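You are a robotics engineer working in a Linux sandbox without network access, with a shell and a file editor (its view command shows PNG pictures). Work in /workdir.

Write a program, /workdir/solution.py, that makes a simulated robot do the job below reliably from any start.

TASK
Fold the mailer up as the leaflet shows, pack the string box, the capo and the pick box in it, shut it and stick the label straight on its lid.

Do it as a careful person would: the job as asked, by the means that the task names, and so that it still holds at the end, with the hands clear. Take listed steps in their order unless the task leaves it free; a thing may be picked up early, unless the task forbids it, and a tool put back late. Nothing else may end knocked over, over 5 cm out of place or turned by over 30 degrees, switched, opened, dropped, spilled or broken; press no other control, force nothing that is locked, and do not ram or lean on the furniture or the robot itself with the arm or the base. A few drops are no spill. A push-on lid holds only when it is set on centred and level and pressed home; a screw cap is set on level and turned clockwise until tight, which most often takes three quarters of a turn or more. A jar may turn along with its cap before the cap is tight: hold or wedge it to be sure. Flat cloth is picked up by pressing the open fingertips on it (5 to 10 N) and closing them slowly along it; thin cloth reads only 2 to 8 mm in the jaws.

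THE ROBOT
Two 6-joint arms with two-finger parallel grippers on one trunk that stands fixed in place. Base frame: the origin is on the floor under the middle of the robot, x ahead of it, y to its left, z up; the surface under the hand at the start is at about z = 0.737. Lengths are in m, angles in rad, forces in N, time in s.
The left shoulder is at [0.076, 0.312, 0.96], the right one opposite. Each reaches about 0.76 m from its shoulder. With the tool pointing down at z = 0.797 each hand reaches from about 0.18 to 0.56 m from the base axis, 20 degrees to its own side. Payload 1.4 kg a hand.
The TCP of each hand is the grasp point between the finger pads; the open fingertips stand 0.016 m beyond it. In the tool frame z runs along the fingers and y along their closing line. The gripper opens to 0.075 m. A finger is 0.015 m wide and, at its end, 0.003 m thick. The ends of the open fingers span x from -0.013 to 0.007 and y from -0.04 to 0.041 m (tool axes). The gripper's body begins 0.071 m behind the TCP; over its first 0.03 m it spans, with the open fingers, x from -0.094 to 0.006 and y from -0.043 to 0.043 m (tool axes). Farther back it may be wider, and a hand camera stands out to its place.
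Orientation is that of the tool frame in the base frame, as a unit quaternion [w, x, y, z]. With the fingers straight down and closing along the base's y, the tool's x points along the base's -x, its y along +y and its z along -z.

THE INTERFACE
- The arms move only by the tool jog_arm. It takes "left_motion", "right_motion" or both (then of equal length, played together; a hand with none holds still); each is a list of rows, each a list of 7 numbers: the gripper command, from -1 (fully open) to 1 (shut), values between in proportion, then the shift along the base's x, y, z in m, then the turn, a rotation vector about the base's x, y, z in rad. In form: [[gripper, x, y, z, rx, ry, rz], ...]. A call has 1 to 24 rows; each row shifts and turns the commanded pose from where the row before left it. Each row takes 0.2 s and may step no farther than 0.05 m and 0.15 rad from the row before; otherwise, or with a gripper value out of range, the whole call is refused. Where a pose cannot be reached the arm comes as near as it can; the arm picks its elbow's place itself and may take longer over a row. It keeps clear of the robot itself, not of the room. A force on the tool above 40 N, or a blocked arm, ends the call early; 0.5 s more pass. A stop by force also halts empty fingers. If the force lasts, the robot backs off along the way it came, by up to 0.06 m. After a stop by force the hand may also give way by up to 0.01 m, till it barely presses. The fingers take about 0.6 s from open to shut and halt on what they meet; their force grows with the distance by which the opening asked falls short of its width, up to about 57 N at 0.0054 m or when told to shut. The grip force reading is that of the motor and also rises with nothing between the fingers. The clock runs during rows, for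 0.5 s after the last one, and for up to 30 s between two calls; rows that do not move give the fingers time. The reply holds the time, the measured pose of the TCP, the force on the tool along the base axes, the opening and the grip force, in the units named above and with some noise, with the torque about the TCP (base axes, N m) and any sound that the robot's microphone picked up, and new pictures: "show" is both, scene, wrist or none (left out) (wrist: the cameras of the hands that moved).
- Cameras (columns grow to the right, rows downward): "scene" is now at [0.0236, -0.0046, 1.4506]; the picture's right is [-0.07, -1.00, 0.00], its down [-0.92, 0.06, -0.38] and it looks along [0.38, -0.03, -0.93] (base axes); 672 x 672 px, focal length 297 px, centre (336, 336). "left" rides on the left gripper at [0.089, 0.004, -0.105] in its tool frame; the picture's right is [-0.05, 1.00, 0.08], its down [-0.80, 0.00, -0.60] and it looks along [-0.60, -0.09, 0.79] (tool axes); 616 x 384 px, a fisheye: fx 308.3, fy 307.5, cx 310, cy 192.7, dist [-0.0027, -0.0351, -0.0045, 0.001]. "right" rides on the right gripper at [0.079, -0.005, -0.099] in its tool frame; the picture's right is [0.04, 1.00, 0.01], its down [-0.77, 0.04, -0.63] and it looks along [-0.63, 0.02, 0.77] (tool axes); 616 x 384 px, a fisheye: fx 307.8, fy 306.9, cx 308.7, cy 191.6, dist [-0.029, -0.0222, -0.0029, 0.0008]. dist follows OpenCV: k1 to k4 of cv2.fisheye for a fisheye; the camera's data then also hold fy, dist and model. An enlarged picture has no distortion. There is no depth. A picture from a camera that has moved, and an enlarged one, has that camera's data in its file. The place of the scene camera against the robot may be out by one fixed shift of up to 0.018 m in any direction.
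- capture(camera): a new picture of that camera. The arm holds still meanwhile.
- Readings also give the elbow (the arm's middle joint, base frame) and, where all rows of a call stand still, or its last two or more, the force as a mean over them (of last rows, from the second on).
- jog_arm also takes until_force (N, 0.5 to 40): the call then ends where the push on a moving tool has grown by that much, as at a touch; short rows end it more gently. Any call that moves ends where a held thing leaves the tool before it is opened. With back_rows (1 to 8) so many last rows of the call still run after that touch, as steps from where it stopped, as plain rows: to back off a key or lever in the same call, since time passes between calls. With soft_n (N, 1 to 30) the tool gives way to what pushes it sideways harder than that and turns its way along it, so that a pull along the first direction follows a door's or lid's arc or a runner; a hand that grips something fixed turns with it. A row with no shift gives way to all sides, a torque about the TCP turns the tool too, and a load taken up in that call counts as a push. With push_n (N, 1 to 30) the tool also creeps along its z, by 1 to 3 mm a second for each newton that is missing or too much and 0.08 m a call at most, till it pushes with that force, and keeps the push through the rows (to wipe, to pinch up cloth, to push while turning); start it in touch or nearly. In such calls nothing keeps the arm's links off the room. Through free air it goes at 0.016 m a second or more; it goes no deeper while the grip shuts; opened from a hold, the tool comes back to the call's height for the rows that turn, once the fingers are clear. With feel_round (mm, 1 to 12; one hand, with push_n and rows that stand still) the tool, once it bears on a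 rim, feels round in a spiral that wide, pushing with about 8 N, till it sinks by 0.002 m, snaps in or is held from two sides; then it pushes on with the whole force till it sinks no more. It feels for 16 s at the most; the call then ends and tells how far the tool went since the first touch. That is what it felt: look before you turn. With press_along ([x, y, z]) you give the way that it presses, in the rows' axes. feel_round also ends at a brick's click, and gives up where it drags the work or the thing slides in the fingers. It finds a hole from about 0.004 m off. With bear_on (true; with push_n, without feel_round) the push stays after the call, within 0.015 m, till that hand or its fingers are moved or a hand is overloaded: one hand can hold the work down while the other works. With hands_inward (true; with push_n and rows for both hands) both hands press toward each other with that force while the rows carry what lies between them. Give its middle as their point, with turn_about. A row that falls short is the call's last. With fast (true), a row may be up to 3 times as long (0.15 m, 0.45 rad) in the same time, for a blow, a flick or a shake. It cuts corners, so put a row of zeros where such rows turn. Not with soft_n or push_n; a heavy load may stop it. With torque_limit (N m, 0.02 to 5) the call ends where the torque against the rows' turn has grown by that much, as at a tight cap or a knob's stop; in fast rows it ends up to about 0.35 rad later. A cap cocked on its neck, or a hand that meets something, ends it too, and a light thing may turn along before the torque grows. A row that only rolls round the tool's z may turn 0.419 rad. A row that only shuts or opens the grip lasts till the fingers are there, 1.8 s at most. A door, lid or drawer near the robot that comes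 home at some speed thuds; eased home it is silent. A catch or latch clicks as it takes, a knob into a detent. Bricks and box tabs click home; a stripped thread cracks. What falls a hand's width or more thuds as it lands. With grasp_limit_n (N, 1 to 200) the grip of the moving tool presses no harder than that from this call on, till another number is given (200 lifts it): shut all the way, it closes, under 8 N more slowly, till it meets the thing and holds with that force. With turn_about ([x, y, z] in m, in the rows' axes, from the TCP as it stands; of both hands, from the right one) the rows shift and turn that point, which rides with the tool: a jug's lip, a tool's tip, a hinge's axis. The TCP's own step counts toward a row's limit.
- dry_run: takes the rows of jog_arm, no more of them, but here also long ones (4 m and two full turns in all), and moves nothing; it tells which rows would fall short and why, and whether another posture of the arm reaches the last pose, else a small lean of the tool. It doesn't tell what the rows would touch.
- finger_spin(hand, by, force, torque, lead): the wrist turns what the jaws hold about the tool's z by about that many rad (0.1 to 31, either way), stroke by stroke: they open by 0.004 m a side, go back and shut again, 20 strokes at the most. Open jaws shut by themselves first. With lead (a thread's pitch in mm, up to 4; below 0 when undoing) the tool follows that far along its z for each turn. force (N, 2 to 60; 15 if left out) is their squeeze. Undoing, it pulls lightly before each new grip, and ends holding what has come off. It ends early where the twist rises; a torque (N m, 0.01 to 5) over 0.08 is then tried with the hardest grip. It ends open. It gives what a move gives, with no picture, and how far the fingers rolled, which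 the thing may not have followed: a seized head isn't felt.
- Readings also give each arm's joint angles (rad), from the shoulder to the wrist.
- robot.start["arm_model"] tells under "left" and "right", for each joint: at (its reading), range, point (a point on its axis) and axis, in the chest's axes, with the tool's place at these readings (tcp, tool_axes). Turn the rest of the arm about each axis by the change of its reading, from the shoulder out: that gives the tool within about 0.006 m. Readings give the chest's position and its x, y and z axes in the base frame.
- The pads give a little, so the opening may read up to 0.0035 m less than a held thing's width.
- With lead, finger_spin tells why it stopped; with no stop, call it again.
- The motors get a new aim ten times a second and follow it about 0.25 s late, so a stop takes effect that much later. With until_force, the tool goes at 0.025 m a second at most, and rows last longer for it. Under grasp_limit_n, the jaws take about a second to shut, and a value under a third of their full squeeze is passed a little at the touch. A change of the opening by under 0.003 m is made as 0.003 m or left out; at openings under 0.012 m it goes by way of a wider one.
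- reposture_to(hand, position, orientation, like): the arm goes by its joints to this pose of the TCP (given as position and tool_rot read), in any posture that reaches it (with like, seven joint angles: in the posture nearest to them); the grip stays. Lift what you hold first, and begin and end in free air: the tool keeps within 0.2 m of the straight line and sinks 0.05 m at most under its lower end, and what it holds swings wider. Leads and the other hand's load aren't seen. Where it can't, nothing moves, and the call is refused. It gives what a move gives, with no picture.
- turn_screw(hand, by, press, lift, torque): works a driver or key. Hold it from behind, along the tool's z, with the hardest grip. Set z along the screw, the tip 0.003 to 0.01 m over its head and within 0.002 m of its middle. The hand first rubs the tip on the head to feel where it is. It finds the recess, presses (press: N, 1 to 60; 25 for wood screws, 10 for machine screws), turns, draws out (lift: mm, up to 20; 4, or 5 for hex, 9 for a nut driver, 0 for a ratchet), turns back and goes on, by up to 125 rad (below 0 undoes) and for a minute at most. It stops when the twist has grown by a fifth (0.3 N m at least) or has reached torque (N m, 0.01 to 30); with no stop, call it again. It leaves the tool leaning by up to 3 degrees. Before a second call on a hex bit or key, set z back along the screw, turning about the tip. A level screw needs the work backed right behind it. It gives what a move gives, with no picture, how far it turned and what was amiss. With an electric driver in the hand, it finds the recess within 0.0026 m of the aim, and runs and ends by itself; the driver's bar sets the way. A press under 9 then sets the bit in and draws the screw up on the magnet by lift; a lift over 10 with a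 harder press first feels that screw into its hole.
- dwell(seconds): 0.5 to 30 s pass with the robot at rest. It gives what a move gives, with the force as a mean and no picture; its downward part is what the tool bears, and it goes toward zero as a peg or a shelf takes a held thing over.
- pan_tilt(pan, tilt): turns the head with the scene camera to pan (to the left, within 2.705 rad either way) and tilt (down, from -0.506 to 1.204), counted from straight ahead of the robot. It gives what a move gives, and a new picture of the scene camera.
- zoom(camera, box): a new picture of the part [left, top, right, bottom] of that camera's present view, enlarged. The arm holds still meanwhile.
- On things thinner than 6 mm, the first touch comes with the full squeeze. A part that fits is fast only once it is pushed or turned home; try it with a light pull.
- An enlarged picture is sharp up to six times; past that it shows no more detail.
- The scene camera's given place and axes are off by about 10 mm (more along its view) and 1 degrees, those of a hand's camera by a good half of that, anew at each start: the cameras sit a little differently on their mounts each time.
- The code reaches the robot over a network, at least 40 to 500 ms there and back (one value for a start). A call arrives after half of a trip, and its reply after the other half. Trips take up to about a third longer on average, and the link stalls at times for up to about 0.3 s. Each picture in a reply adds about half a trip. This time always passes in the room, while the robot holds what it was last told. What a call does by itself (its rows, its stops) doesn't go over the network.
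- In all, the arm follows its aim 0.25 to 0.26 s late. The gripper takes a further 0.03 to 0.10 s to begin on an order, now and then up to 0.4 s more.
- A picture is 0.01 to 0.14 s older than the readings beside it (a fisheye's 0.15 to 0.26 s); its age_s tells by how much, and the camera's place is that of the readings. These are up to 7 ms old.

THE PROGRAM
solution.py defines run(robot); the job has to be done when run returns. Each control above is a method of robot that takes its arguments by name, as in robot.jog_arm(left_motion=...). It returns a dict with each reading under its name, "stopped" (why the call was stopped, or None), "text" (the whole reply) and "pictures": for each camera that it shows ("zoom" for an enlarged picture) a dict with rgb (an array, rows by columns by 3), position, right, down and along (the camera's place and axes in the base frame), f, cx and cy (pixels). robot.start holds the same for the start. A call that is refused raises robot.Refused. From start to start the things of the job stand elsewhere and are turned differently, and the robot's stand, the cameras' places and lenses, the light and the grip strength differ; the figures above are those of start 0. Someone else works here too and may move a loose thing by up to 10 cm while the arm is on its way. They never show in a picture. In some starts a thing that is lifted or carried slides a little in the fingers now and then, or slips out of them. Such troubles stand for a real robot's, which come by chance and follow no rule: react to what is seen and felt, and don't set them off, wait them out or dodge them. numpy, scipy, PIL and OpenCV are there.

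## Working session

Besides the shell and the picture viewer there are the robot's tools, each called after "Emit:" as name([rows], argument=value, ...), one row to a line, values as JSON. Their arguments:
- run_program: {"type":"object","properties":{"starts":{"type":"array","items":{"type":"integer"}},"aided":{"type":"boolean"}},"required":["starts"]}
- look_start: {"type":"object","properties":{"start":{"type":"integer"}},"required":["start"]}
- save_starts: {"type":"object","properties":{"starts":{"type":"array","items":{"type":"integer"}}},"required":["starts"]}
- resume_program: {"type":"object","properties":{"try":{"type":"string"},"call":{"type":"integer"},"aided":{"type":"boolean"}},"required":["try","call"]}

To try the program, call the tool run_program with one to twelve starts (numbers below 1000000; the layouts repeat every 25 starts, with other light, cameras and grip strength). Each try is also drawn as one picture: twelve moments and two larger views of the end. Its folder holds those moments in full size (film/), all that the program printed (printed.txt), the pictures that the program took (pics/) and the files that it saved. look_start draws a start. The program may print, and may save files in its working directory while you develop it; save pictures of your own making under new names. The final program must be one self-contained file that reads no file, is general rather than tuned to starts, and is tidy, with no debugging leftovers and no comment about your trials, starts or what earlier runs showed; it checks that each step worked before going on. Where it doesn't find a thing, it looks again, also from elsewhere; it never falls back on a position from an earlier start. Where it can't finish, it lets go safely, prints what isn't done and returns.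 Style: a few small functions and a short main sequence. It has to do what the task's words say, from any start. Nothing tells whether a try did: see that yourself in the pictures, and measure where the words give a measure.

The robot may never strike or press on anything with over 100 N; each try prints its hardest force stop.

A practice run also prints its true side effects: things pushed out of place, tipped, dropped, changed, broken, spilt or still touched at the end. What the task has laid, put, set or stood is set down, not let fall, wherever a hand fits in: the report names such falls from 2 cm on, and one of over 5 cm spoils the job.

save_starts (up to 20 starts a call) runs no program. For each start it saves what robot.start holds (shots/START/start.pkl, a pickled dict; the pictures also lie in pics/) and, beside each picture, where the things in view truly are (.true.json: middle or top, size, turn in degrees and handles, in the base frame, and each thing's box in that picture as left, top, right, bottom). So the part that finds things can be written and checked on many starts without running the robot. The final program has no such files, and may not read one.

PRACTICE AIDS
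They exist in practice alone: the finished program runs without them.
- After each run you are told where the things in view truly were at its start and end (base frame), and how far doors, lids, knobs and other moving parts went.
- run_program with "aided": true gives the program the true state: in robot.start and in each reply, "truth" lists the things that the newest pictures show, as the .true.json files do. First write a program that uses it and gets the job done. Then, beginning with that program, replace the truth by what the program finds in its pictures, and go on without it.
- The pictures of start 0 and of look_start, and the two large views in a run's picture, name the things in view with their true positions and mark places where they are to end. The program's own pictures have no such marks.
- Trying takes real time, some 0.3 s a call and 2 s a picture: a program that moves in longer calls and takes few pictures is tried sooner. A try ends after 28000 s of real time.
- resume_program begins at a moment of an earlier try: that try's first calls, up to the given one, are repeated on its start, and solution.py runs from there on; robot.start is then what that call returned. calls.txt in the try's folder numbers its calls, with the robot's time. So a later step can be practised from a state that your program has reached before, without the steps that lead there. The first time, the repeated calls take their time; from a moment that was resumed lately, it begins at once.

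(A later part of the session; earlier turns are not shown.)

```bash
cd /workdir; cat src/g_hold.py src/k_lid.py
```

```text
# ---------------------------------------------------------------- holding and moving the mailer

END = {LEFT: "L", RIGHT: "R"}
PLACES = A(list(product(np.arange(0.33, 0.52, 0.02), np.arange(-0.26, 0.27, 0.02), rad(np.arange(-130, -49, 8)))))
# Places (x, y, yaw) where the arms best reach the work.
FOR_WALLS, FOR_SIDES, FOR_LID = A([0.455, -0.02, -1.34]), A([0.445, 0, -1.57]), A([0.4, 0, -1.57])


class Hinge(NamedTuple):
    """Places and tool axes about a point of a crease (mm, degrees; at 0 its panel lies along flat)."""
    point: np.ndarray
    axis: np.ndarray
    flat: np.ndarray

    def along(self, angle):
        return rot(self.axis * rad(angle)) @ self.flat

    def at(self, radius, angle, ahead=0.0):
        return self.point + (self.along(angle) * radius + self.along(angle + 90) * ahead) / 1000

    def next(self, radius, angle):
        """The crease at the far edge of this one's panel."""
        return self._replace(point=self.at(radius, angle))

    def tool(self, angle, lean, camera):
        """The hand stands out at this angle, closes across the crease, leans along it and has its camera that way."""
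        return frame(-self.along(angle) - self.axis * np.tan(rad(lean)), x=self.axis * camera)

    def pushing(self, length, angle, R, gap, overlap=0, force=0.0):
        """The pose in which one finger's pad, reaching that far over the panel's far edge, holds it at this angle."""
        z, y = R[:, 2], R[:, 1] * np.sign(np.cross(R[:, 1], R[:, 2]) @ self.axis)
        inward = z / np.linalg.norm(np.cross(z, self.axis)) if z @ self.along(angle + 90) < 0 else -self.along(angle)
        return Pose(self.at(length, angle, -CARD / 2) + inward * overlap / 1000 + y * gap / 2, R, gap, force * self.along(angle + 90))

    def turned(self, pose, angle):
        R = rot(self.axis * rad(angle))
        return pose.carried(R, self.point - R @ self.point)


def crease(rig, name, place):
    """A panel's crease as it lies now, at this u or v of the pattern."""
    parent, (u, v), (a, b), _ = PANELS[name]
    R, t = rig.world.panels()[parent]
    return Hinge(t + R @ A([place if a else u, v if a else place, CARD / 2]) / 1000, R @ [a, b, 0], R @ [-b, a, 0])


def tilted(rig, toward, tilt, camera):
    """Tool axes for a hand that leans by tilt toward a way (u, v), with its camera toward a way (u, v)."""
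    return frame(-rig.way(*toward) * np.sin(rad(tilt)) - UP * np.cos(rad(tilt)), x=rig.way(*camera))


def pressing(p, R, force):
    """Touch first and only then bear down, so that nothing slides."""
    return [Pose(p + 0.018 * UP, R), Pose(p - 0.003 * UP, R), Pose(p, R, 0.0, -force * UP)]


def pin_options(rig, spots, force, height=CARD):
    """Ways for a hand to hold the mailer down at one of these spots (dislike, u, v)."""
    return [(dislike + (tilt / 35) ** 2, Way(hold=pressing(p, R, force)))
            for dislike, u, v in spots for p in [rig.at(u, v, height)] for tilt, R in LEANS]


def side_parts(hand):
    return [name + END[hand] for name in ("outer", "top", "inner", "fear", "bear")]


def gripping(grip, borne):
    return Way(hold=[grip.back(0.06, gap=0.04), grip.back(0.03, gap=0.04), grip.moved(gap=0.028), grip, borne])


def wall_grip_options(rig, hand, force):
    """Ways to grip a finished side wall and press it down, with a twist that keeps the mailer's far end on the table too."""
    s, options = SIDE[hand], []
    for place, lean, camera in product((-24, -10), (12, 20, 26), (s, -s)):
        outer = crease(rig, "outer" + END[hand], place)
        grip = Pose(outer.at(18, 90, 3.3), outer.tool(90, s * lean, camera))
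        borne = Pose(grip.p, rot(rig.way(0, -s) * force * 0.005) @ grip.R, 0.0, -force * UP)
        options.append((abs(lean - 20) / 8 + (place + 24) / 20 + (camera != s), gripping(grip, borne)))
    return options


def front_grip_options(rig, hand):
    front = crease(rig, "front", 28 * SIDE[hand])
    return [(4 + (lean / 20) ** 2, gripping(grip, grip.moved(force=-0.5 * UP))) for lean, camera in product(range(-30, 31, 15), (1, -1))
            for grip in [Pose(front.at(28, 90), front.tool(90, lean, camera))]]


def take_hold(rig, ways):
    """Follow ways whose last two poses are the touch and the press."""
    rig.exits.update({h: way[-2::-1] for h, way in ways.items()})
    rig.move({h: way[:-2] for h, way in ways.items()}, step=0.02, grasp_limit_n=200)
    if any(np.linalg.norm(rig.miss(h)) > 0.015 for h in ways):
        raise Trouble("a hand meets something on its way in")
    rig.settle(*ways, within=0.002)
    rig.move({h: way[-2:-1] for h, way in ways.items()}, step=0.008, wait=2)
    if any(way[0].gap and not 0.001 < rig.gap(h) < 0.016 for h, way in ways.items()):
        raise Trouble("the wall is not in the fingers")
    rig.move({h: way[-1:] for h, way in ways.items()}, step=0.01)


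def draw_back(rig, hand):
    """Ease off and take a hand out of whatever it is in."""
    rig.trim[hand] = np.zeros(3)
    pose = Pose(*rig.pose(hand), min(rig.gap(hand) + 0.015, OPEN))
    options = [(dislike, [pose.back(far).moved(UP * high)])
               for dislike, far, high in ((30, 0, 0.005), (0, 0.06, 0.01), (2, 0.03, 0.04), (4, 0, 0.06), (15, 0.025, 0.005))]
    with suppress(Trouble):
        rig.move({hand: [pose] + options[rig.rate(hand, options, rig.world.card())[0].argmin()][1]}, step=0.012)


def let_go(rig):
    for _ in range(3):
        exits, rig.exits = rig.exits, {}
        with suppress(Trouble):
            if exits:
                rig.move({h: way[:1] for h, way in exits.items()}, step=0.015)
                rig.trim.update({h: np.zeros(3) for h in exits})
                rig.move(exits, step=0.015)
            return rig.park()
        for hand in HANDS:
            draw_back(rig, hand)
    raise Trouble("the arms do not get clear")


def crowding(rig, places):
    """For each of these places, the cost of the mailer coming near other things or the robot, or its floor near the table's edge."""
    now = rig.world.place()
    middles = places * LEVEL + rig.at(0, 0) * UP
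    edges = (rig.world.edges()[0][::3] - rig.at(0, 0)) @ rot(UP * (now - places)) + middles[:, None]
    room = np.minimum(rig.room(edges), edges[..., 0] - 0.12).min(1)
    return short(room, 0.025, 0.006) + short(room, 0.006, 0.0007) + short(-rig.table.distance(middles), 0.09, 0.02)


def next_stop(rig, goal):
    """A place on the least crowded way to a goal that takes only a small turn and shift."""
    now, cell = rig.world.place(), A([0.015, 0.015, 0.06])
    start = ((now - goal + np.pi) % (2 * np.pi) - np.pi) / cell
    corner = np.minimum(start, 0).round() - 6
    cells = np.stack(np.indices(np.abs(start).round().astype(int) + 13), -1) + corner
    toll = A([crowding(rig, now + (layer.reshape(-1, 3) - start) * cell) for layer in cells]).reshape(cells.shape[:3]) / 10
    rest, lengths = np.where(cells.any(-1), 1e9, 0), np.linalg.norm(np.indices((3, 3, 3)) - 1, axis=0)
    for _ in range(80):
        rest = np.minimum(rest, grey_erosion(rest, structure=-lengths) + toll)
    hop = np.linalg.norm(cells - start, axis=-1)
    near = (hop < 9.3) & (rest <= max(rest.flat[hop.argmin()] - 3, 0))
    line = map_coordinates(toll, (np.linspace(start, cells[near], 10) - corner).T, order=1).mean(1)
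    return now + (cells[near][(hop[near] * (0.5 + 0.7 * line) + rest[near]).argmin()] - start) * cell


def slide_options(rig, hand, motions):
    """Ways for a hand to press on a level panel on its own side and take that along. The fingers creep on card, so they go farther."""
    panels, middles, options = rig.world.panels(), A([turn @ rig.at(0, 0) + shift for turn, shift in motions]), []
    spots = [(0, "lid", 55, 152), (0, "lid", 55, 200)] if rig.world.angle("lid") > 80 else [
        (0, "floor", 55, 0), (0, "outer", 125, 0), (4, "inner", 186, 0), (0, "front", 70, -88), (0, "back", 70, 88), (0, "lid", 40, 150)]
    for (dislike, name, u, v), end in product(spots, HANDS):
        R, t = panels.get(name + END[end]) or panels[name]
        spot = t + R @ flat([(SIDE[end] * u, v)])[0] + UP * CARD / 2000
        track = A([turn @ spot + shift for turn, shift in motions])
        track += 0.5 * (track - track[2]) - 0.25 * (middles - middles[2])
        aside, drag = -SIDE[hand] * (motions[2][0] @ (spot - rig.at(0, 0)))[1], 4 * unit(track[-1] - spot + 1e-9) - 10 * UP
        for tilt, R in LEANS[::2] if abs(R[2, 2]) > 0.99 and aside > 0 else []:
            options.append((dislike + 5 - aside / 0.04 + (tilt / 25) ** 2, Way(
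                hold=pressing(track[0], R, 10), draw=[Pose(p, R, 0.0, drag) for p in track[1:]], leave=pressing(track[-1], R, 0)[1::-1])))
    card, (R, t) = rig.world.card(), motions[-1]
    costs = [rig.rate(hand, [(dislike, way[part]) for dislike, way in options], points)[0]
             for part, points in ((slice(3), card), (slice(-3, None), card @ R.T + t))]
    return [(cost, way) for cost, (_, way) in zip(np.max(costs, 0), options)]


def carry_options(rig, hand, motions):
    """Ways for a hand to take the mailer along by a wall that is locked."""
    grips, card = wall_grip_options(rig, hand, 0.5), rig.world.card(side_parts(hand) + ["front"])
    if rig.world.angle("outerR") > 80:
        grips += front_grip_options(rig, hand)
    costs = [rig.rate(hand, [(dislike, way.carried(R, t)) for dislike, way in grips], card @ R.T + t)[0] for R, t in motions]
    return [(cost, Way(hold=way, draw=[way[-1].carried(*m) for m in motions[1:]], leave=way.carried(*motions[-1])[-2::-1]))
            for cost, (_, way) in zip(np.max(costs, 0), grips)]


def move_mailer(rig, goal):
    """Take the mailer over the table: by a wall if it is open and has a locked one, else under both hands."""
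    world = rig.world
    motions = [motion(world.place(), place) for place in np.linspace(world.place(), goal, 5)]
    if world.angle("outerL") > 80 > world.angle("lid"):
        plans = [{h: (carry_options(rig, h, motions), [-UP])} for h in HANDS if world.angle("outer" + END[h]) > 80]
        ways = rig.best(min(plans, key=lambda plan: rig.weigh(plan)[0]))
    else:
        ways = rig.best({h: (slide_options(rig, h, motions), [-UP]) for h in HANDS})
    rig.travel({h: way[0] for h, way in ways.items()})
    check_mailer(rig)
    take_hold(rig, {h: way.hold for h, way in ways.items()})
    rig.exits = {}
    rig.move({h: way.draw for h, way in ways.items()}, step=0.008, turn=0.08)
    with suppress(Trouble):
        rig.settle(*ways, within=0.004, most=0.025)
    world.x[world.PLACE], rig.exits = goal, {h: way.leave for h, way in ways.items()}
    let_go(rig)
    look(rig)


def better_place(rig, plan, wish, least):
    """The place for the mailer, if there is one, where the hands' plans cost least and less than this."""
    world, here, goal = rig.world, rig.world.x.copy(), None
    dislikes = place_dislikes(rig, wish)
    order = dislikes.copy()
    for _ in range(30):
        k = order.argmin()
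        if order[k] >= least:
            break
        world.x[world.PLACE] = PLACES[k]
        cost = dislikes[k] + rig.weigh(plan(), least=least - dislikes[k])[0]
        least, goal = (cost, PLACES[k]) if cost < least else (least, goal)
        order += 6 * np.exp(-(((PLACES - PLACES[k]) / [0.03, 0.045, 0.2]) ** 2).sum(1))
        order[k] = np.inf
    world.x = here
    return goal


def make_room(rig, plan, wish):
    """The hands' ways for a step, after moving the mailer if they reach it much better elsewhere."""
    least, ways = rig.weigh(plan())
    for bother in (12, 25, 60):
        goal = better_place(rig, plan, wish, least - bother) if least > bother else None
        if goal is None:
            break
        shift_mailer(rig, goal)
        least, ways = rig.weigh(plan())
    if not ways:
        raise Trouble("there is no room for the arms to do it")
    return ways


def place_dislikes(rig, wish):
    """How much worse than the best each place is: crowded, far from the wished one or with the feeder in the right hand's way."""
    beside = PLACES * LEVEL + rig.at(0, 0) * UP + rot(UP * PLACES) @ [0.17, 0.12, 0.04]
    dislikes = np.concatenate([crowding(rig, some) for some in np.array_split(PLACES, 10)])
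    dislikes += ((np.abs(PLACES - wish) / [0.03, 0.018, 0.14]) ** [2, 1, 2]).sum(1)
    dislikes += short(rig.obstacles["feeder"].distance(beside), 0.11, 0.025)
    return dislikes - dislikes.min()


def shift_mailer(rig, goal):
    for _ in range(12):
        stop = next_stop(rig, goal)
        move_mailer(rig, stop)
        if np.allclose(np.sin(stop - goal), 0):
            return
    raise Trouble("the mailer does not turn")


def is_near(seen, thing):
    return seen and np.linalg.norm(seen.middle - thing.middle) < 0.012 and abs(seen.axes[:, 0] @ thing.axes[:, 1]) < 0.15


def make_sure(rig, seen, place):
    """Go on only if a thing is still seen in its place, or was found there again after the arms had hidden it."""
    if not seen and not any(np.linalg.norm(place - doubt) < 0.006 for doubt in rig.doubts):
        rig.doubts.append(place)
        raise Doubt("it is not seen where it was")


def check_mailer(rig):
    """Look past the arms whether the mailer is still in its place."""
    world, before = rig.world, rig.world.x
    world.nudge(rig.close_view(rig.at(0, 50, 30), 0.27), world.SLIDES, (16, 8, 4, 2))
    moved, world.x = np.abs(world.x - before)[world.PLACE], before
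    make_sure(rig, (moved < [0.007, 0.007, 0.05]).all(), rig.at(0, 0))


def set_to(rig, wish, hand, plans):
    """Bring a hand to the beginning of its work and let the other one hold the mailer. plans gives (options, card to avoid) for each."""
    world, other = rig.world, OTHER[hand]
    ways = make_room(rig, lambda: {h: (list(options), card) for h, (options, card) in zip((hand, other), plans())}, wish)
    planned = world.place()
    rig.travel({h: way[0] for h, way in ways.items()})
    check_mailer(rig)
    take_hold(rig, {other: ways[other].carried(*motion(planned, world.place()))})
    world.loosen(0.003, 1)
    world.see(rig.view(hand))
    return ways[hand].carried(*motion(planned, world.place()))


def persist(rig, what, step, is_done, tries=4):
    """Take a step until it is seen to be done. Both are told how often it has been taken before."""
    rig.snags, rig.doubts, failures = {h: [] for h in HANDS}, [], 0
    while failures < tries and len(rig.doubts) < 12:
        try:
            step(failures)
        except Trouble as trouble:
            print(f"{what}: {trouble}")
            failures -= isinstance(trouble, Doubt)
            for hand in set(HANDS) - set(rig.exits):
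                draw_back(rig, hand)
        let_go(rig)
        if is_done(max(failures, 0)):
            return
        failures += 1
    raise Trouble(f"{what} does not work")
# ---------------------------------------------------------------- the lid

LID = ["lid", "tuck", "wingL", "wingR"]
LID_TOP = 57        # the shut lid's height (mm)


def backstop(rig, hand):
    """The plan by which a hand stands its shut fingers on the table right behind the back wall."""
    s, options = SIDE[hand], []
    for u, tilt, away, far in product((38, 48), (44, 52), (0.02, 0.15), ((0.08, 0.035, 0), (0.045, 0.025, 0.05), (0, 0.02, 0.07))):
        hold = pressing(rig.at(s * u, 74, 1), tilted(rig, (s, away), tilt, (0, -1)), 10)
        near = [hold[0].moved(rig.world.box()[0] @ (A(far) * [s, 1, 1])), hold[0].moved(rig.way(s, 0.4) * 0.01)]
        options.append(((u - 38) / 10 + 5 * away + 30 * far[2], Way(near=near, hold=hold[1:])))
    return options, rig.world.card(["back"])


def wing_options(rig, hand, wanted):
    """Ways to take a wing of the standing lid by its faces from above and bend it in."""
    name, s = "wing" + END[hand], SIDE[hand]
    wing, start = crease(rig, name, 198), rig.world.angle(name)
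    for lean, peak in product((50, 58, 65), (wanted, wanted - 8)):
        def held(angle, gap=0.0):
            return Pose(wing.at(29, angle), wing.tool(angle, -s * lean, s), gap)
        yield (lean - 50) / 4 + (wanted - peak) / 2, Way(
            pinch=[held(start, 0.04).back(0.05), held(start, 0.04), held(start)], bend=[held(angle) for angle in np.linspace(start, peak, 8)[1:]],
            leave=[held(90), held(90, 0.03), held(90, 0.03).back(0.06)])


def tuck_options(rig, hand, wanted):
    """Ways to take the tuck flap by its faces and bend it forward."""
    s, a, b = SIDE[hand], rig.world.angle("lid"), rig.world.angle("tuck")
    for u, lean, camera, peak in product((0, s * 25), (0, 15, 30, 42), (1, -1), wanted - A([0, 9, 18])):
        lid = crease(rig, "lid", u)

        def held(angle, bend, radius=27, gap=0.0):
            return Pose(lid.next(119.5, angle).at(radius, angle + bend), lid.tool(angle + bend, s * lean, camera), gap)
        yield (lean / 30) ** 2 + (wanted - peak) / 4 + abs(u) / 50, Way(
            pinch=[held(a, b, 75, 0.05), held(a, b, gap=0.05), held(a, b)],
            bend=[held(*angles) for angles in np.linspace((a, b), (-6, peak), 6)[1:]],
            leave=[held(0, 0.58 * peak, radius, gap) for radius, gap in ((27, 0), (27, 0.04), (75, 0.04))])


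def fold_flap(rig, hand, name, options, peak, least):
    """Bend a wing or the tuck flap until it stays at the least angle."""
    world = rig.world
    world.locked.pop(name, None)

    def step(tries):
        way = set_to(rig, FOR_LID, hand, lambda: ((options(rig, hand, peak + 6 * tries), world.card(LID)), backstop(rig, OTHER[hand])))
        pinch(rig, hand, way.pinch, 0.02)
        rig.move({hand: way.bend}, step=0.015, wait=22)
        rig.move({hand: way.leave}, step=0.02)
        world.expect(**{name: least + 5})

    def is_bent(tries):
        look(rig, {name: range(0, 111, 4)})
        return world.angle(name) > least - 3 * tries
    persist(rig, f"folding the lid's {'tuck flap' if name == 'tuck' else hand + ' wing'}", step, is_bent)


def nearer_hand(rig):
    return LEFT if rig.at(0, 0)[1] > -0.02 else RIGHT


def crease_options(rig, hand):
    """Ways to push the bent tuck flap on under the lid with one finger, till both fingers have the fold between them."""
    s, a, b = SIDE[hand], rig.world.angle("lid"), min(rig.world.angle("tuck"), 60)
    lid, end = crease(rig, "lid", -s * 40), max(26, a - 15)
    for lean, camera in product((0, 12, 24, 34), (1, -1)):
        push = [Pose(lid.next(119.5, angle).at(36, angle + bend, -CARD / 2) - gap / 2 * lid.along(tool + 90),
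                     lid.tool(tool, s * lean, camera), gap, -force * lid.along(angle + 8))
                for angle, bend, tool, gap, force in np.linspace((a, b, 10, 0.055, 0), (end, 124, end - 19, 0.042, 3.5), 5)]
        yield (lean / 20) ** 2, Way(near=[push[0].moved(-far * lid.along(min(a + b, 75) + 110)) for far in (0.06, 0.007)], push=push,
                                    leave=[push[-1].eased(gap=0.06), push[-1].back(0.08, gap=OPEN)])


def crease_tuck(rig, gap):
    """Squeeze the tuck flap against the lid; the narrower the gap, the farther it stays bent."""
    world, hand = rig.world, nearer_hand(rig)
    way = set_to(rig, FOR_LID, hand, lambda: ((crease_options(rig, hand), world.card(LID)), backstop(rig, OTHER[hand])))
    rig.move({hand: way.near})
    rig.settle(hand)
    rig.track(hand, way.push, 0.016)
    rig.move({hand: [rig.goal[hand].moved(gap=gap)]}, wait=22, grasp_limit_n=200)
    rig.trim[hand] *= 0
    rig.push(hand, way.leave, step=0.015)
    world.expect(lid=max(15, world.angle("lid") - 10), tuck=88)


def shut_options(rig, hand):
    """Ways to take the lid by its front fold, steer the tuck flap in behind the front wall and press the lid home with one finger."""
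    lid, start = crease(rig, "lid", 0), rig.world.angle("lid")
    for lean, camera, tilt in product((0, 12, 24, 34), (1, -1), (39, 32)):
        def fork(angle, tool, gap):
            return Pose(lid.at(90, angle, -CARD / 2) + gap / 2 * lid.along(tool + 90), lid.tool(tool, SIDE[hand] * lean, camera), gap)
        seat, home = fork(start, max(start - 38, -8), 0.042), fork(91, 0, 0.06)
        yield (lean / 20) ** 2 + (39 - tilt) / 2, Way(
            near=[seat.back(0.08), seat.back(0.015)], lower=[seat, fork(56, 22, 0.04)], insert=[fork(56, 22, 0.029), fork(77, tilt, 0.029)],
            home=[fork(78, 18, 0.036), fork(81, 0, 0.06), home], leave=[home.moved(UP * 0.07)])


def lead_lid_down(rig):
    world, hand = rig.world, nearer_hand(rig)
    way = make_room(rig, lambda: {hand: (list(shut_options(rig, hand)), world.card(LID + ["front"]))}, FOR_LID)[hand]
    rig.travel({hand: way[0]})
    check_mailer(rig)
    rig.move({hand: way.near}, grasp_limit_n=200)
    rig.settle(hand)
    rig.track(hand, way.lower)
    rig.move({hand: way.insert[:1]}, wait=3)
    rig.track(hand, way.insert + way.home)
    rig.move({hand: [way.home[-1].moved(force=-5 * UP)]}, step=0.012, wait=15)
    rig.trim[hand] *= 0
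    rig.move({hand: way.leave}, step=0.02)
    world.expect(lid=89)


def is_flush(rig):
    """Whether the lid lies flush, so that a dark slit runs all along each of its sides."""
    view = rig.close_view(rig.at(0, 0), 0.15)
    across = A([[rig.at(s * u, v, LID_TOP) for u in np.arange(75, 103, 0.5)] for s, v in product((-1, 1), range(-45, 46, 5))])
    light = sample(whiteness(view.rgb), view.project(across))
    return np.percentile((np.minimum(light[:, :-16], light[:, 16:]) - light[:, 8:-8]).max(1), 10) > 0.35


def shut_lid(rig):
    world = rig.world
    for hand in (RIGHT, LEFT):
        fold_flap(rig, hand, "wing" + END[hand], wing_options, 154, 79)
    fold_flap(rig, nearer_hand(rig), "tuck", tuck_options, 105, 38)

    def step(tries):
        if tries % 2 and (tries > 2 or world.angle("tuck") > 72):
            lead_lid_down(rig)
        else:
            crease_tuck(rig, 0 if tries else 0.013)

    def is_shut(_):
        look(rig, {"lid": range(0, 93, 3), "tuck": range(40, 111, 7)})
        world.expect(lid=min(world.angle("lid"), 56))
        return is_flush(rig)
    world.locked.pop("lid", None)
    persist(rig, "shutting the lid", step, is_shut, 8)
    world.fix(back=90, lid=90, tuck=90, wingL=90, wingR=90)
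```

```bash
cd /workdir; cat src/h_walls.py src/i_sides.py
```

```text
# ---------------------------------------------------------------- front and back walls

FORE = {"front": -1, "back": 1}
FINGER_EDGES = np.concatenate([np.linspace(b[k], b[k + 4], 12) for b in hand_blocks(0)[:2] for k in range(12)])


def prise_way(hinge, radius, angle, lean, camera, grip):
    """One finger's pad presses on a flat panel's cut edge and takes it up by friction."""
    R = hinge.tool(84, lean, camera)
    finger = R[:, 1] * np.sign(R[:, 1] @ hinge.flat) * 0.025 - UP * 0.006 * abs(np.sin(rad(lean)))

    def pose(r, a, height, inward=0.0, lift=0.0):
        return Pose(hinge.at(radius + r, a) + UP * (height - CARD / 2) / 1000 - finger, R, 0.05,
                    lift * hinge.along(a + 90) - inward * hinge.along(a))
    return [pose(7, 0, 22), pose(4, 0, 4), pose(4, 0, -4), pose(4, 0, -2, 0, -3.5), pose(-1, 0, -2, grip, -3.5), pose(-1, 0, 7, grip, 1)] + [
        pose(-1, angle * s, 0, grip, 1) for s in (0.3, 0.5, 0.75, 1)]


def prise(rig, hand, way):
    """Take a flat panel up by its edge; a finger that slips over the edge shoots inward and tries again."""
    inward, grip = unit(way[4].force * LEVEL), np.linalg.norm(way[4].force * LEVEL)
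    for _ in range(4):
        rig.move({hand: way[:2]}, step=0.012)
        rig.settle(hand, within=0.0012)
        rig.push(hand, way[2:4], step=0.004)
        rig.push(hand, way[4:5], step=0.004, wait=2)
        rig.push(hand, way[5:6], step=0.004)
        if -rig.miss(hand) @ inward < 0.004 + 0.0006 * grip:
            rig.push(hand, way[6:], step=0.01, wait=7)
            rig.trim[hand] *= 0
            return
        rig.push(hand, [way[0].moved(inward * 0.02)], step=0.012)
    raise Trouble("a flap does not come up from the table")


def pinch(rig, hand, way, step=0.012):
    rig.move({hand: way}, step=step, wait=4, grasp_limit_n=200)
    if rig.gap(hand) < 0.001:
        raise Trouble("the fingers close on nothing")


def bear_down(rig, hand):
    """Press on till a hand is as low as it is meant to be, and give the crease time to set."""
    for _ in range(4):
        rig.trim[hand] += 1.5 * np.clip(rig.miss(hand), -0.005, 0) * UP
        rig.move({hand: [rig.goal[hand]]})
    rig.call("dwell", seconds=3)
    rig.trim[hand] *= 0


def sweeping(hinge, radius, angle, R, depth, out, force=0.0):
    """The pose in which shut fingers push a panel round its crease, reaching behind it by depth past the edge that faces out."""
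    hull = FINGER_EDGES @ R.T * 1000
    behind = hull[hull @ out < depth] @ hinge.along(angle + 90)
    return Pose(hinge.at(radius, angle, -behind.max()), R, 0.0, force * hinge.along(angle + 90))


def side_leans(rig, hand, tilts, ways):
    """Tool axes for a hand that leans toward its own side of the mailer, or by these ways round from there toward the front."""
    s = SIDE[hand]
    return A([leaning(rig.way(s * np.cos(way), -np.sin(way)), tilt, -s * roll) for tilt, way, roll in product(tilts, rad(ways), range(-80, 121, 20))])


def best_chains(leans, stages):
    """The cheapest ways to lean through the stages of a push, given each lean's cost at each, with little turning in between."""
    turning = 8 * (3 - np.einsum("aij,bij->ab", leans, leans))
    total, chains = np.zeros(len(leans)), np.zeros((len(leans), 0), int)
    for costs in stages:
        chains = np.c_[chains[(total + turning).argmin(1)], :len(leans)]
        total = (total + turning).min(1) + np.minimum(costs, 1000)
    return chains[total.argsort()[:25]]


def tip_options(rig, wall):
    """Ways to prise a left ear up, take it by its faces, tip its wall up with it and press it flat again."""
    name, f = wall[0] + "earL", FORE[wall]
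    hinge, edge, ear = crease(rig, wall, 0), crease(rig, name, 82 * f), crease(rig, name, 87 * f)
    for slant, lean, camera, lift in product((-8, 0, 8), (-24, -12, 0, 12, 24), (1, -1), (44, 54)):
        R, up = ear.tool(56, lean, camera), prise_way(edge, 57.2, 56, slant, camera, 3.5)
        under = [ear.pushing(r, 0, R, 0.07).moved(UP * h) for r, h in ((70, 0.03), (63, 0.004), (45, 0.004))]
        grip = Pose(ear.at(25, 56), R)
        top = hinge.turned(grip, lift)
        down = [Pose(rig.at(-u, f * v, w), up[0].R) for u, v, w in ((128, 58, 70), (132, 64, 30), (138, 69, 4))]
        lying = rig.world.angle(name) < 12
        yield (slant / 5) ** 2 + abs(lean) / 20 + (54 - lift) / 5, Way(
            prise=up * lying, off=[up[-1].eased(rig.way(-1, 0, 1) * 0.015)] * lying + under[:1], pinch=under[1:] + [grip],
            lift=[hinge.turned(grip, lift / 2), top], leave=[top.back(0.045, gap=0.04), down[0]], flatten=down[1:] + [down[2].moved(force=-2 * UP)])


def tip_wall(rig, wall):
    world, ear = rig.world, wall[0] + "earL"
    spots = [(abs(u - 10) / 30 + (50 - v) / 20, u, FORE[wall] * v) for u in (-10, 20, 50, 80) for v in (30, 48)]
    way = set_to(rig, FOR_WALLS, LEFT, lambda: ((tip_options(rig, wall), world.card([ear, wall, "outerL"])),
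                                                (pin_options(rig, spots, 12), world.card(**{wall: 54}))))
    if way.prise:
        prise(rig, LEFT, way.prise)
    rig.push(LEFT, way.off, step=0.015)
    pinch(rig, LEFT, way.pinch, 0.01)
    rig.move({LEFT: way.lift}, step=0.008, turn=0.08, wait=14)
    rig.move({LEFT: [way.lift[-1].moved(gap=0.04)]}, wait=1)
    rig.move({LEFT: way.leave}, step=0.025)
    rig.move({LEFT: way.flatten}, step=0.012, wait=5)
    rig.move({LEFT: way.flatten[::-1]}, step=0.015)
    world.expect(**{wall: 18, ear: 9})


def front_options(rig):
    """Ways to push the front wall up and over with one open finger."""
    angles = np.linspace(rig.world.angle("front"), 160, 11)
    for u, lean, camera, first in product((26, 45), (-30, -15, 0, 15, 30), (1, -1), (62, 72)):
        wall = crease(rig, "front", -u)
        push = [wall.pushing(55, a, wall.tool(np.interp(a, (20, 110), (first, 90)), lean, camera), 0.035, 12, 4.5 * (a > angles[0])) for a in angles]
        near = [push[0].moved(rig.way(0, -1) * 0.012 + UP * h) for h in (0.045, 0)]
        yield (lean / 25) ** 2 + (first - 62 + u - 26) / 10, Way(near=near, push=push)


def fold_front(rig):
    world = rig.world
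    spots = [(abs(u - 10) / 30 + abs(v - 10) / 20, u, v) for u in (-10, 15, 40) for v in (10, 25)]
    way = set_to(rig, FOR_WALLS, LEFT, lambda: ((front_options(rig), world.card(["front", "fearL", "fearR"])),
                                                (pin_options(rig, spots, 18), world.card(front=145))))
    rig.move({LEFT: way.near}, step=0.015)
    rig.track(LEFT, way.push)
    bear_down(rig, LEFT)
    upright = min(way.push, key=lambda pose: abs(rig.local(pose.p)[1] + 48))
    back = [pose.eased() for pose in way.push[::-1] if rig.local(pose.p)[1] >= rig.local(upright.p)[1]]
    rig.push(LEFT, back + [upright.eased(UP * 0.04)], step=0.015)
    world.expect(front=85)


def lid_raise_options(rig):
    """Ways to take the lid, and the back wall with it, up by a finger behind its wing."""
    start, table = rig.world.angle("back"), rig.at(0, 0, 3)[2]
    for near, far, tilt, first in product((-0.6, -0.35, -0.1), (-0.1, 0.1), (60, 70), (54, 64)):
        push = []
        for angle in (start - 3, *np.linspace(start + 10, 106, 6)):
            toward, lean, u, radius, force = (np.interp(angle, (start, 45, 70, 100), values) for values in (
                (near, near / 2, far, far), (first, 80, 75, tilt), (113, 110, 103, 96), (130, 130, 125, 120), (0, 2, 2, 2)))
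            pose = sweeping(crease(rig, "back", -u), radius, angle, tilted(rig, (-1, toward), lean, (0, -1)), 133 - u, rig.way(-1, 0), force)
            push.append(pose.moved(UP * max(0, table - pose.p[2])))
        yield (64 - first) / 5 - 2 * near - 4 * far, Way(
            near=[push[0].moved(rig.way(-1, 0, 0.8) * 0.06), push[0].moved(rig.way(-1, 0, 0.2) * 0.03), push[0]], push=push[1:],
            leave=[push[-2].eased(), push[-4].eased(), push[-4].eased(rig.way(-1, 0) * 0.055)])


def raise_lid(rig):
    world = rig.world
    spots = [((u / 35) ** 2 + abs(v - 10) / 20, u, v) for u in (20, 55, 85, 130) for v in (10, -15)]
    way = set_to(rig, FOR_WALLS, LEFT, lambda: ((lid_raise_options(rig), world.card(["back", "lid", "tuck", "wingL", "bearL"])),
                                                (pin_options(rig, spots, 20), world.card(back=106))))
    rig.move({LEFT: way.near}, step=0.015)
    rig.move({LEFT: way.push}, step=0.015, wait=18)
    rig.move({LEFT: way.leave}, step=0.025)
    world.expect(back=55)


def lid_over_options(rig):
    """Ways to lay the standing lid over the floor, by a finger that slides from behind its tuck flap down to the wall, and to let it up again."""
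    start, out, leans = rig.world.angle("back"), rig.way(-1, 0), side_leans(rig, LEFT, range(10, 81, 10), range(-45, 46, 15))
    stages = [(start - 5, 190, 56), ((start + 80) / 2, 190, 56), (90, 185, 56), (103, 170, 56), (113, 145, 56), (121, 115, 54), (127, 85, 50),
              (132, 60, 45), (141, 58, 45), (151, 58, 45), (162, 58, 45), (125, 62, 50), (112, 105, 56), (98, 150, 56), (78, 185, 56)]
    poses = [[sweeping(wall, radius, angle, R, 27, out, 1.5 * angle / radius * (k > 0)) for R in leans]
             for k, (angle, radius, u) in enumerate(stages) for wall in [crease(rig, "back", -u)]]
    costs = A([rig.rate(LEFT, [(0, [pose]) for pose in stage], rig.world.card(stages=1, back=angle, lid=3))[0] for stage, (angle, _, _) in zip(poses, stages)])
    for chain in best_chains(leans, costs):
        way = [stage[k] for stage, k in zip(poses, chain)]
        yield costs[range(len(chain)), chain].mean(), Way(
            near=[way[0].moved(out * 0.05), way[0]], push=way[1:3], press=way[3:11],
            leave=[pose.eased() for pose in way[9:7:-1] + way[11:]] + [way[-1].eased(out * 0.05)])


def lay_lid_over(rig):
    world = rig.world
    spots = [(abs(u - 186) / 15 + abs(v) / 20, u, v) for u in (175, 186, 200) for v in (0, -25)]
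    way = set_to(rig, FOR_WALLS, LEFT, lambda: ((lid_over_options(rig), world.card(["back", "lid", "tuck", "wingL", "wingR", "bearL", "bearR"])),
                                                (pin_options(rig, spots, 24), world.card(back=156))))
    rig.move({LEFT: way.near}, step=0.015)
    rig.move({LEFT: way.push}, step=0.02)
    rig.track(LEFT, way.press)
    bear_down(rig, LEFT)
    rig.push(LEFT, way.leave, step=0.02)
    world.expect(back=88)


def raise_wall(rig, wall, least):
    """Card springs back, so a wall is folded nearly flat over the floor to stay upright."""
    def step(_):
        if rig.world.angle(wall) < 10:
            tip_wall(rig, wall)
        elif wall == "front":
            fold_front(rig)
        elif rig.world.angle(wall) < 40:
            raise_lid(rig)
        else:
            lay_lid_over(rig)

    def stands(tries):
        look(rig, {wall: np.arange(0, 106, 1.5)}, {wall[0] + "earL": range(0, 50, 4)})
        return rig.world.angle(wall) > least - 1.5 * tries
    if rig.world.angle(wall) < least:
        persist(rig, f"raising the {wall} wall", step, stands, 8)
# ---------------------------------------------------------------- ears and side walls

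def ear_options(rig, hand, wall, peak):
    """Ways to push an ear of a standing wall round with the shut fingertips, low down so that the wall is not bent back."""
    name, leans = wall[0] + "ear" + END[hand], side_leans(rig, hand, range(8, 65, 8), range(-60, 121, 20))
    ear, upward, card = crease(rig, name, 72 * FORE[wall]), crease(rig, wall, 0).along(rig.world.angle(wall)), rig.world.card([name], **{wall: 92})
    stages, angles = [], np.linspace(rig.world.angle(name) - 16, peak, 14)
    for k, angle in enumerate(angles):
        overhang = (ear.along(angle + 90) @ leans @ FINGER_EDGES[FINGER_EDGES[:, 2] > -0.045].T).max(1)
        dislikes = 2 * (1 + leans[:, 2, 2]) + short(-overhang, -0.006, 0.003 if angle > 140 else 0.007)
        poses = [sweeping(ear, 43, angle, R, 35, upward).moved(UP * 0.006 * max(np.sin(rad(angle)), 0)) for R in leans]
        stages.append([(dislike, [pose.back(0.06), pose.back(0.03)] * (k == 0) + [pose]) for dislike, pose in zip(dislikes, poses)])
    for chain in best_chains(leans, [rig.rate(hand, stage, card)[0] for stage in stages]):
        dislikes, pushes = zip(*[stage[k] for stage, k in zip(stages, chain)])
        push, flush = sum(pushes, []), 2 + (angles < 16).sum()
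        yield sum(dislikes) / 4, Way(straighten=push[:flush], push=push[flush:],
                                     leave=[pose.moved(UP * 0.005) for pose in push[-2:-5:-1]] + [push[-4].back(0.06)])


def hold_for_side(rig, hand, force):
    """The plan by which the other hand holds the mailer while this one works at its side."""
    other = OTHER[hand]
    if rig.world.angle("outer" + END[other]) > 80:
        return wall_grip_options(rig, other, 22), rig.world.card(side_parts(other))
    return pin_options(rig, [(abs(u - 40) / 30, SIDE[other] * u, -4) for u in (25, 40, 58)], force), rig.world.card(lid=rig.world.angle("lid") + 8)


def fold_ear(rig, hand, wall):
    world, ear = rig.world, wall[0] + "ear" + END[hand]

    def step(tries):
        way = set_to(rig, FOR_SIDES, hand, lambda: ((ear_options(rig, hand, wall, 170 + 4 * tries), world.card([ear])), hold_for_side(rig, hand, 16)))
        rig.move({hand: way.straighten}, step=0.015, wait=9)
        rig.move({hand: way.push}, step=0.012, wait=10 + 10 * tries)
        rig.move({hand: way.leave}, step=0.02)
        world.expect(**{ear: 90})

    def is_in(tries):
        look(rig, {ear: range(-30, 121, 3)})
        return world.angle(ear) > 82 - 3 * tries
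    persist(rig, f"folding the {hand} {wall} ear in", step, is_in)


def side_lift_options(rig, hand):
    """Ways to prise a side flap up, bend its inner wall over, take that by the faces and lift the outer wall with it."""
    s, outer = SIDE[hand], crease(rig, "outer" + END[hand], -8)
    lying = rig.world.angle("top" + END[hand]) < 20
    for slant, lean, camera in product((-8, 0, 8), (0, 12, 24, 32), (s, -s)):
        def held(angle, direction, radius=25, gap=0.0, force=0.0):
            return Pose(outer.next(55, angle).at(radius, direction), outer.tool(direction, s * lean, camera), gap, force * outer.along(angle + 90))

        def behind(direction, radius=59.6, overlap=16, angle=0, gap=0.0, force=0.0):
            return outer.next(55, angle).pushing(radius, direction, outer.tool(72, s * lean, camera), gap, overlap, force)
        up = prise_way(outer, 114.6, 20, slant, camera, 11)[:6] + [
            prise_way(outer.next(55, 7), 59.6, a, np.interp(a, (20, 80), (slant, s * lean)), camera, grip)[-1]
            for a, grip in ((10, 9), (30, 7), (48, 5.5), (65, 4.5), (80, 3.5), (93, 2.5))]
        yield (slant / 5) ** 2 + lean / 20, Way(
            prise=up * lying, catch=[held(0, 80, 30, 0.05), held(0, 80, 30)] * lying,
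            under=[held(0, 80, 30, 0.06)] * lying + [held(0, 80, 80, 0.06), behind(55, 82, 0), behind(30, 82, 0), behind(9, 69, 0), behind(26, overlap=15)],
            bend=[behind(a, angle=lift, force=1.8) for a, lift in ((45, 7), (75, 7), (100, 6), (120, 4), (140, 1), (155, 0), (168, 0))],
            over=[behind(a) for a in (150, 120, 90, 60)] + [held(0, 80, 80), held(0, 88, 75, 0.06), held(0, 88, gap=0.06)], pinch=[held(0, 88)],
            lift=[held(20, 94, force=4.5), held(42, 98, force=4.5), held(62, 102, force=4)],
            leave=[held(34, 100), held(30, 100, gap=0.04), held(30, 92, 75, OPEN)])


def lift_side(rig, hand):
    world, flap = rig.world, side_parts(hand)[:3]
    way = set_to(rig, FOR_SIDES, hand, lambda: ((side_lift_options(rig, hand), world.card(flap)), hold_for_side(rig, hand, 18)))
    if way.prise:
        prise(rig, hand, way.prise)
        pinch(rig, hand, way.catch)
    rig.push(hand, way.under, step=0.02)
    rig.push(hand, way.bend, step=0.012, wait=18)
    rig.push(hand, way.over, step=0.02)
    pinch(rig, hand, way.pinch)
    rig.push(hand, way.lift, step=0.01, wait=16)
    rig.push(hand, way.leave, step=0.012)
    world.expect(**dict(zip(flap, (28, 66, 0))))


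def side_roll_options(rig, hand):
    """Ways to stand a side wall up with one finger, tip its inner wall over with the other and squeeze it home."""
    s, start = SIDE[hand], rig.world.angle("outer" + END[hand])
    for place, lean, camera in product((-6, -16), (12, 20, 28), (s, -s)):
        outer = crease(rig, "outer" + END[hand], place)

        def fork(angle, tool, gap=OPEN, overlap=12, force=3.5, length=56):
            return outer.pushing(length, angle, outer.tool(tool, s * lean, camera), max(gap, 0.0094), overlap, force).moved(gap=gap)
        yield (lean / 25) ** 2 - (place + 6) / 20, Way(
            near=[fork(start, 85, OPEN, -30, 0, 75), fork(start - 6, 65, OPEN, -15, 0, 66), fork(start - 10, 55, OPEN, 8, 0)],
            stand=[fork(max(angle, start + 3), tool) for angle, tool in ((35, 52), (55, 46), (72, 40), (85, 36))],
            roll=[fork(*pose, 2.5 if start < 45 else 4) for pose in (
                (84, 36, 0.04, 12), (84, 55, 0.04, 13), (84, 72, 0.04, 16), (85, 84, 0.044, 22), (86, 90, 0.044, 32), (87, 90, 0.04, 42))],
            home=[fork(88, 90, 0, 42, 1), fork(90, 93, 0, 50, 0)],
            leave=[fork(90, 90, gap, overlap, 0).moved(outer.flat * out) for gap, overlap, out in (
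                (0.03, 48, 0.008), (0.04, 20, 0.015), (0.07, -20, 0.035), (0.07, -70, 0.035))])


def roll_in(rig, hand, way):
    """Tip the inner wall over into the mailer. If it comes to lie on the ears, let these spring back and do it again."""
    for _ in range(4):
        rig.move({hand: way}, step=0.008, wait=2)
        if -0.033 < rig.miss(hand)[2] < -0.022:
            rig.move({hand: [way[-1].moved(-0.014 * UP), way[-1]]}, step=0.005)
        if rig.miss(hand)[2] > -0.028:
            return
        rig.move({hand: way[::-1]}, step=0.012)
    raise Trouble("the inner wall does not go in over the ears")


def press_home(rig, hand, squeeze, deep):
    """Work the inner wall in over the ears, then stroke it down till its tabs click into the floor."""
    hold = rig.goal[OTHER[hand]]
    for _ in range(8):
        rig.trim[hand] = np.clip(rig.trim[hand] + rig.miss(hand), -0.012, 0) * UP
        rig.move({hand: [rig.goal[hand]], OTHER[hand]: [hold.moved(force=0.8 * hold.force * UP)]}, wait=1)
        with suppress(Trouble):
            rig.move({hand: [squeeze]}, step=0.008, wait=4, grasp_limit_n=200)
        gap = rig.gap(hand)
        if gap < 0.012:
            rig.trim[hand] *= 0
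            rig.move({hand: [squeeze, deep.moved(force=-18 * UP)]}, step=0.012, wait=4, grasp_limit_n=22)
            rig.move({hand: [deep]}, step=0.015)
            if rig.heard("click"):
                return
        rig.move({hand: [squeeze.moved(gap=min(gap + 0.016, OPEN))]}, step=0.008, wait=1, grasp_limit_n=200)


def roll_side(rig, hand):
    """Roll a side wall up, unless it stands already, and lock it."""
    world, flap = rig.world, side_parts(hand)
    way = set_to(rig, FOR_SIDES, hand, lambda: ((side_roll_options(rig, hand), world.card(flap)), hold_for_side(rig, hand, 18)))
    rig.sounds = ""
    if world.angle(flap[0]) > 80:
        rig.move({hand: way.leave[2:0:-1] + [way.home[0].moved(gap=0.04)]}, step=0.015)
    else:
        rig.move({hand: way.near}, step=0.02)
        rig.track(hand, way.stand)
        rig.trim[hand] *= 0
        roll_in(rig, hand, way.roll)
    world.expect(**dict(zip(flap, (90, 84, 96))))
    press_home(rig, hand, *way.home)
    rig.trim[hand] *= 0
    rig.move({hand: way.leave[:1]}, wait=3, grasp_limit_n=200)
    rig.move({hand: way.leave}, step=0.02)


def fold_side(rig, hand):
    world = rig.world
    outer, top, inner = side_parts(hand)[:3]

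    def step(_):
        bent = world.angle(outer) > 80 or world.angle(outer) > 15 and world.angle(top) + world.angle(inner) > 45
        (roll_side if bent else lift_side)(rig, hand)

    def is_locked(_):
        look(rig, {outer: range(0, 96, 5), top: range(0, 91, 6), inner: (0, 96)})
        return world.angle(outer) > 80 and rig.heard("click")
    persist(rig, f"folding the {hand} side wall", step, is_locked, 9)
    world.fix(front=89, back=89, **{outer: 90, top: 84, inner: 96, "fear" + END[hand]: 90, "bear" + END[hand]: 90})
```

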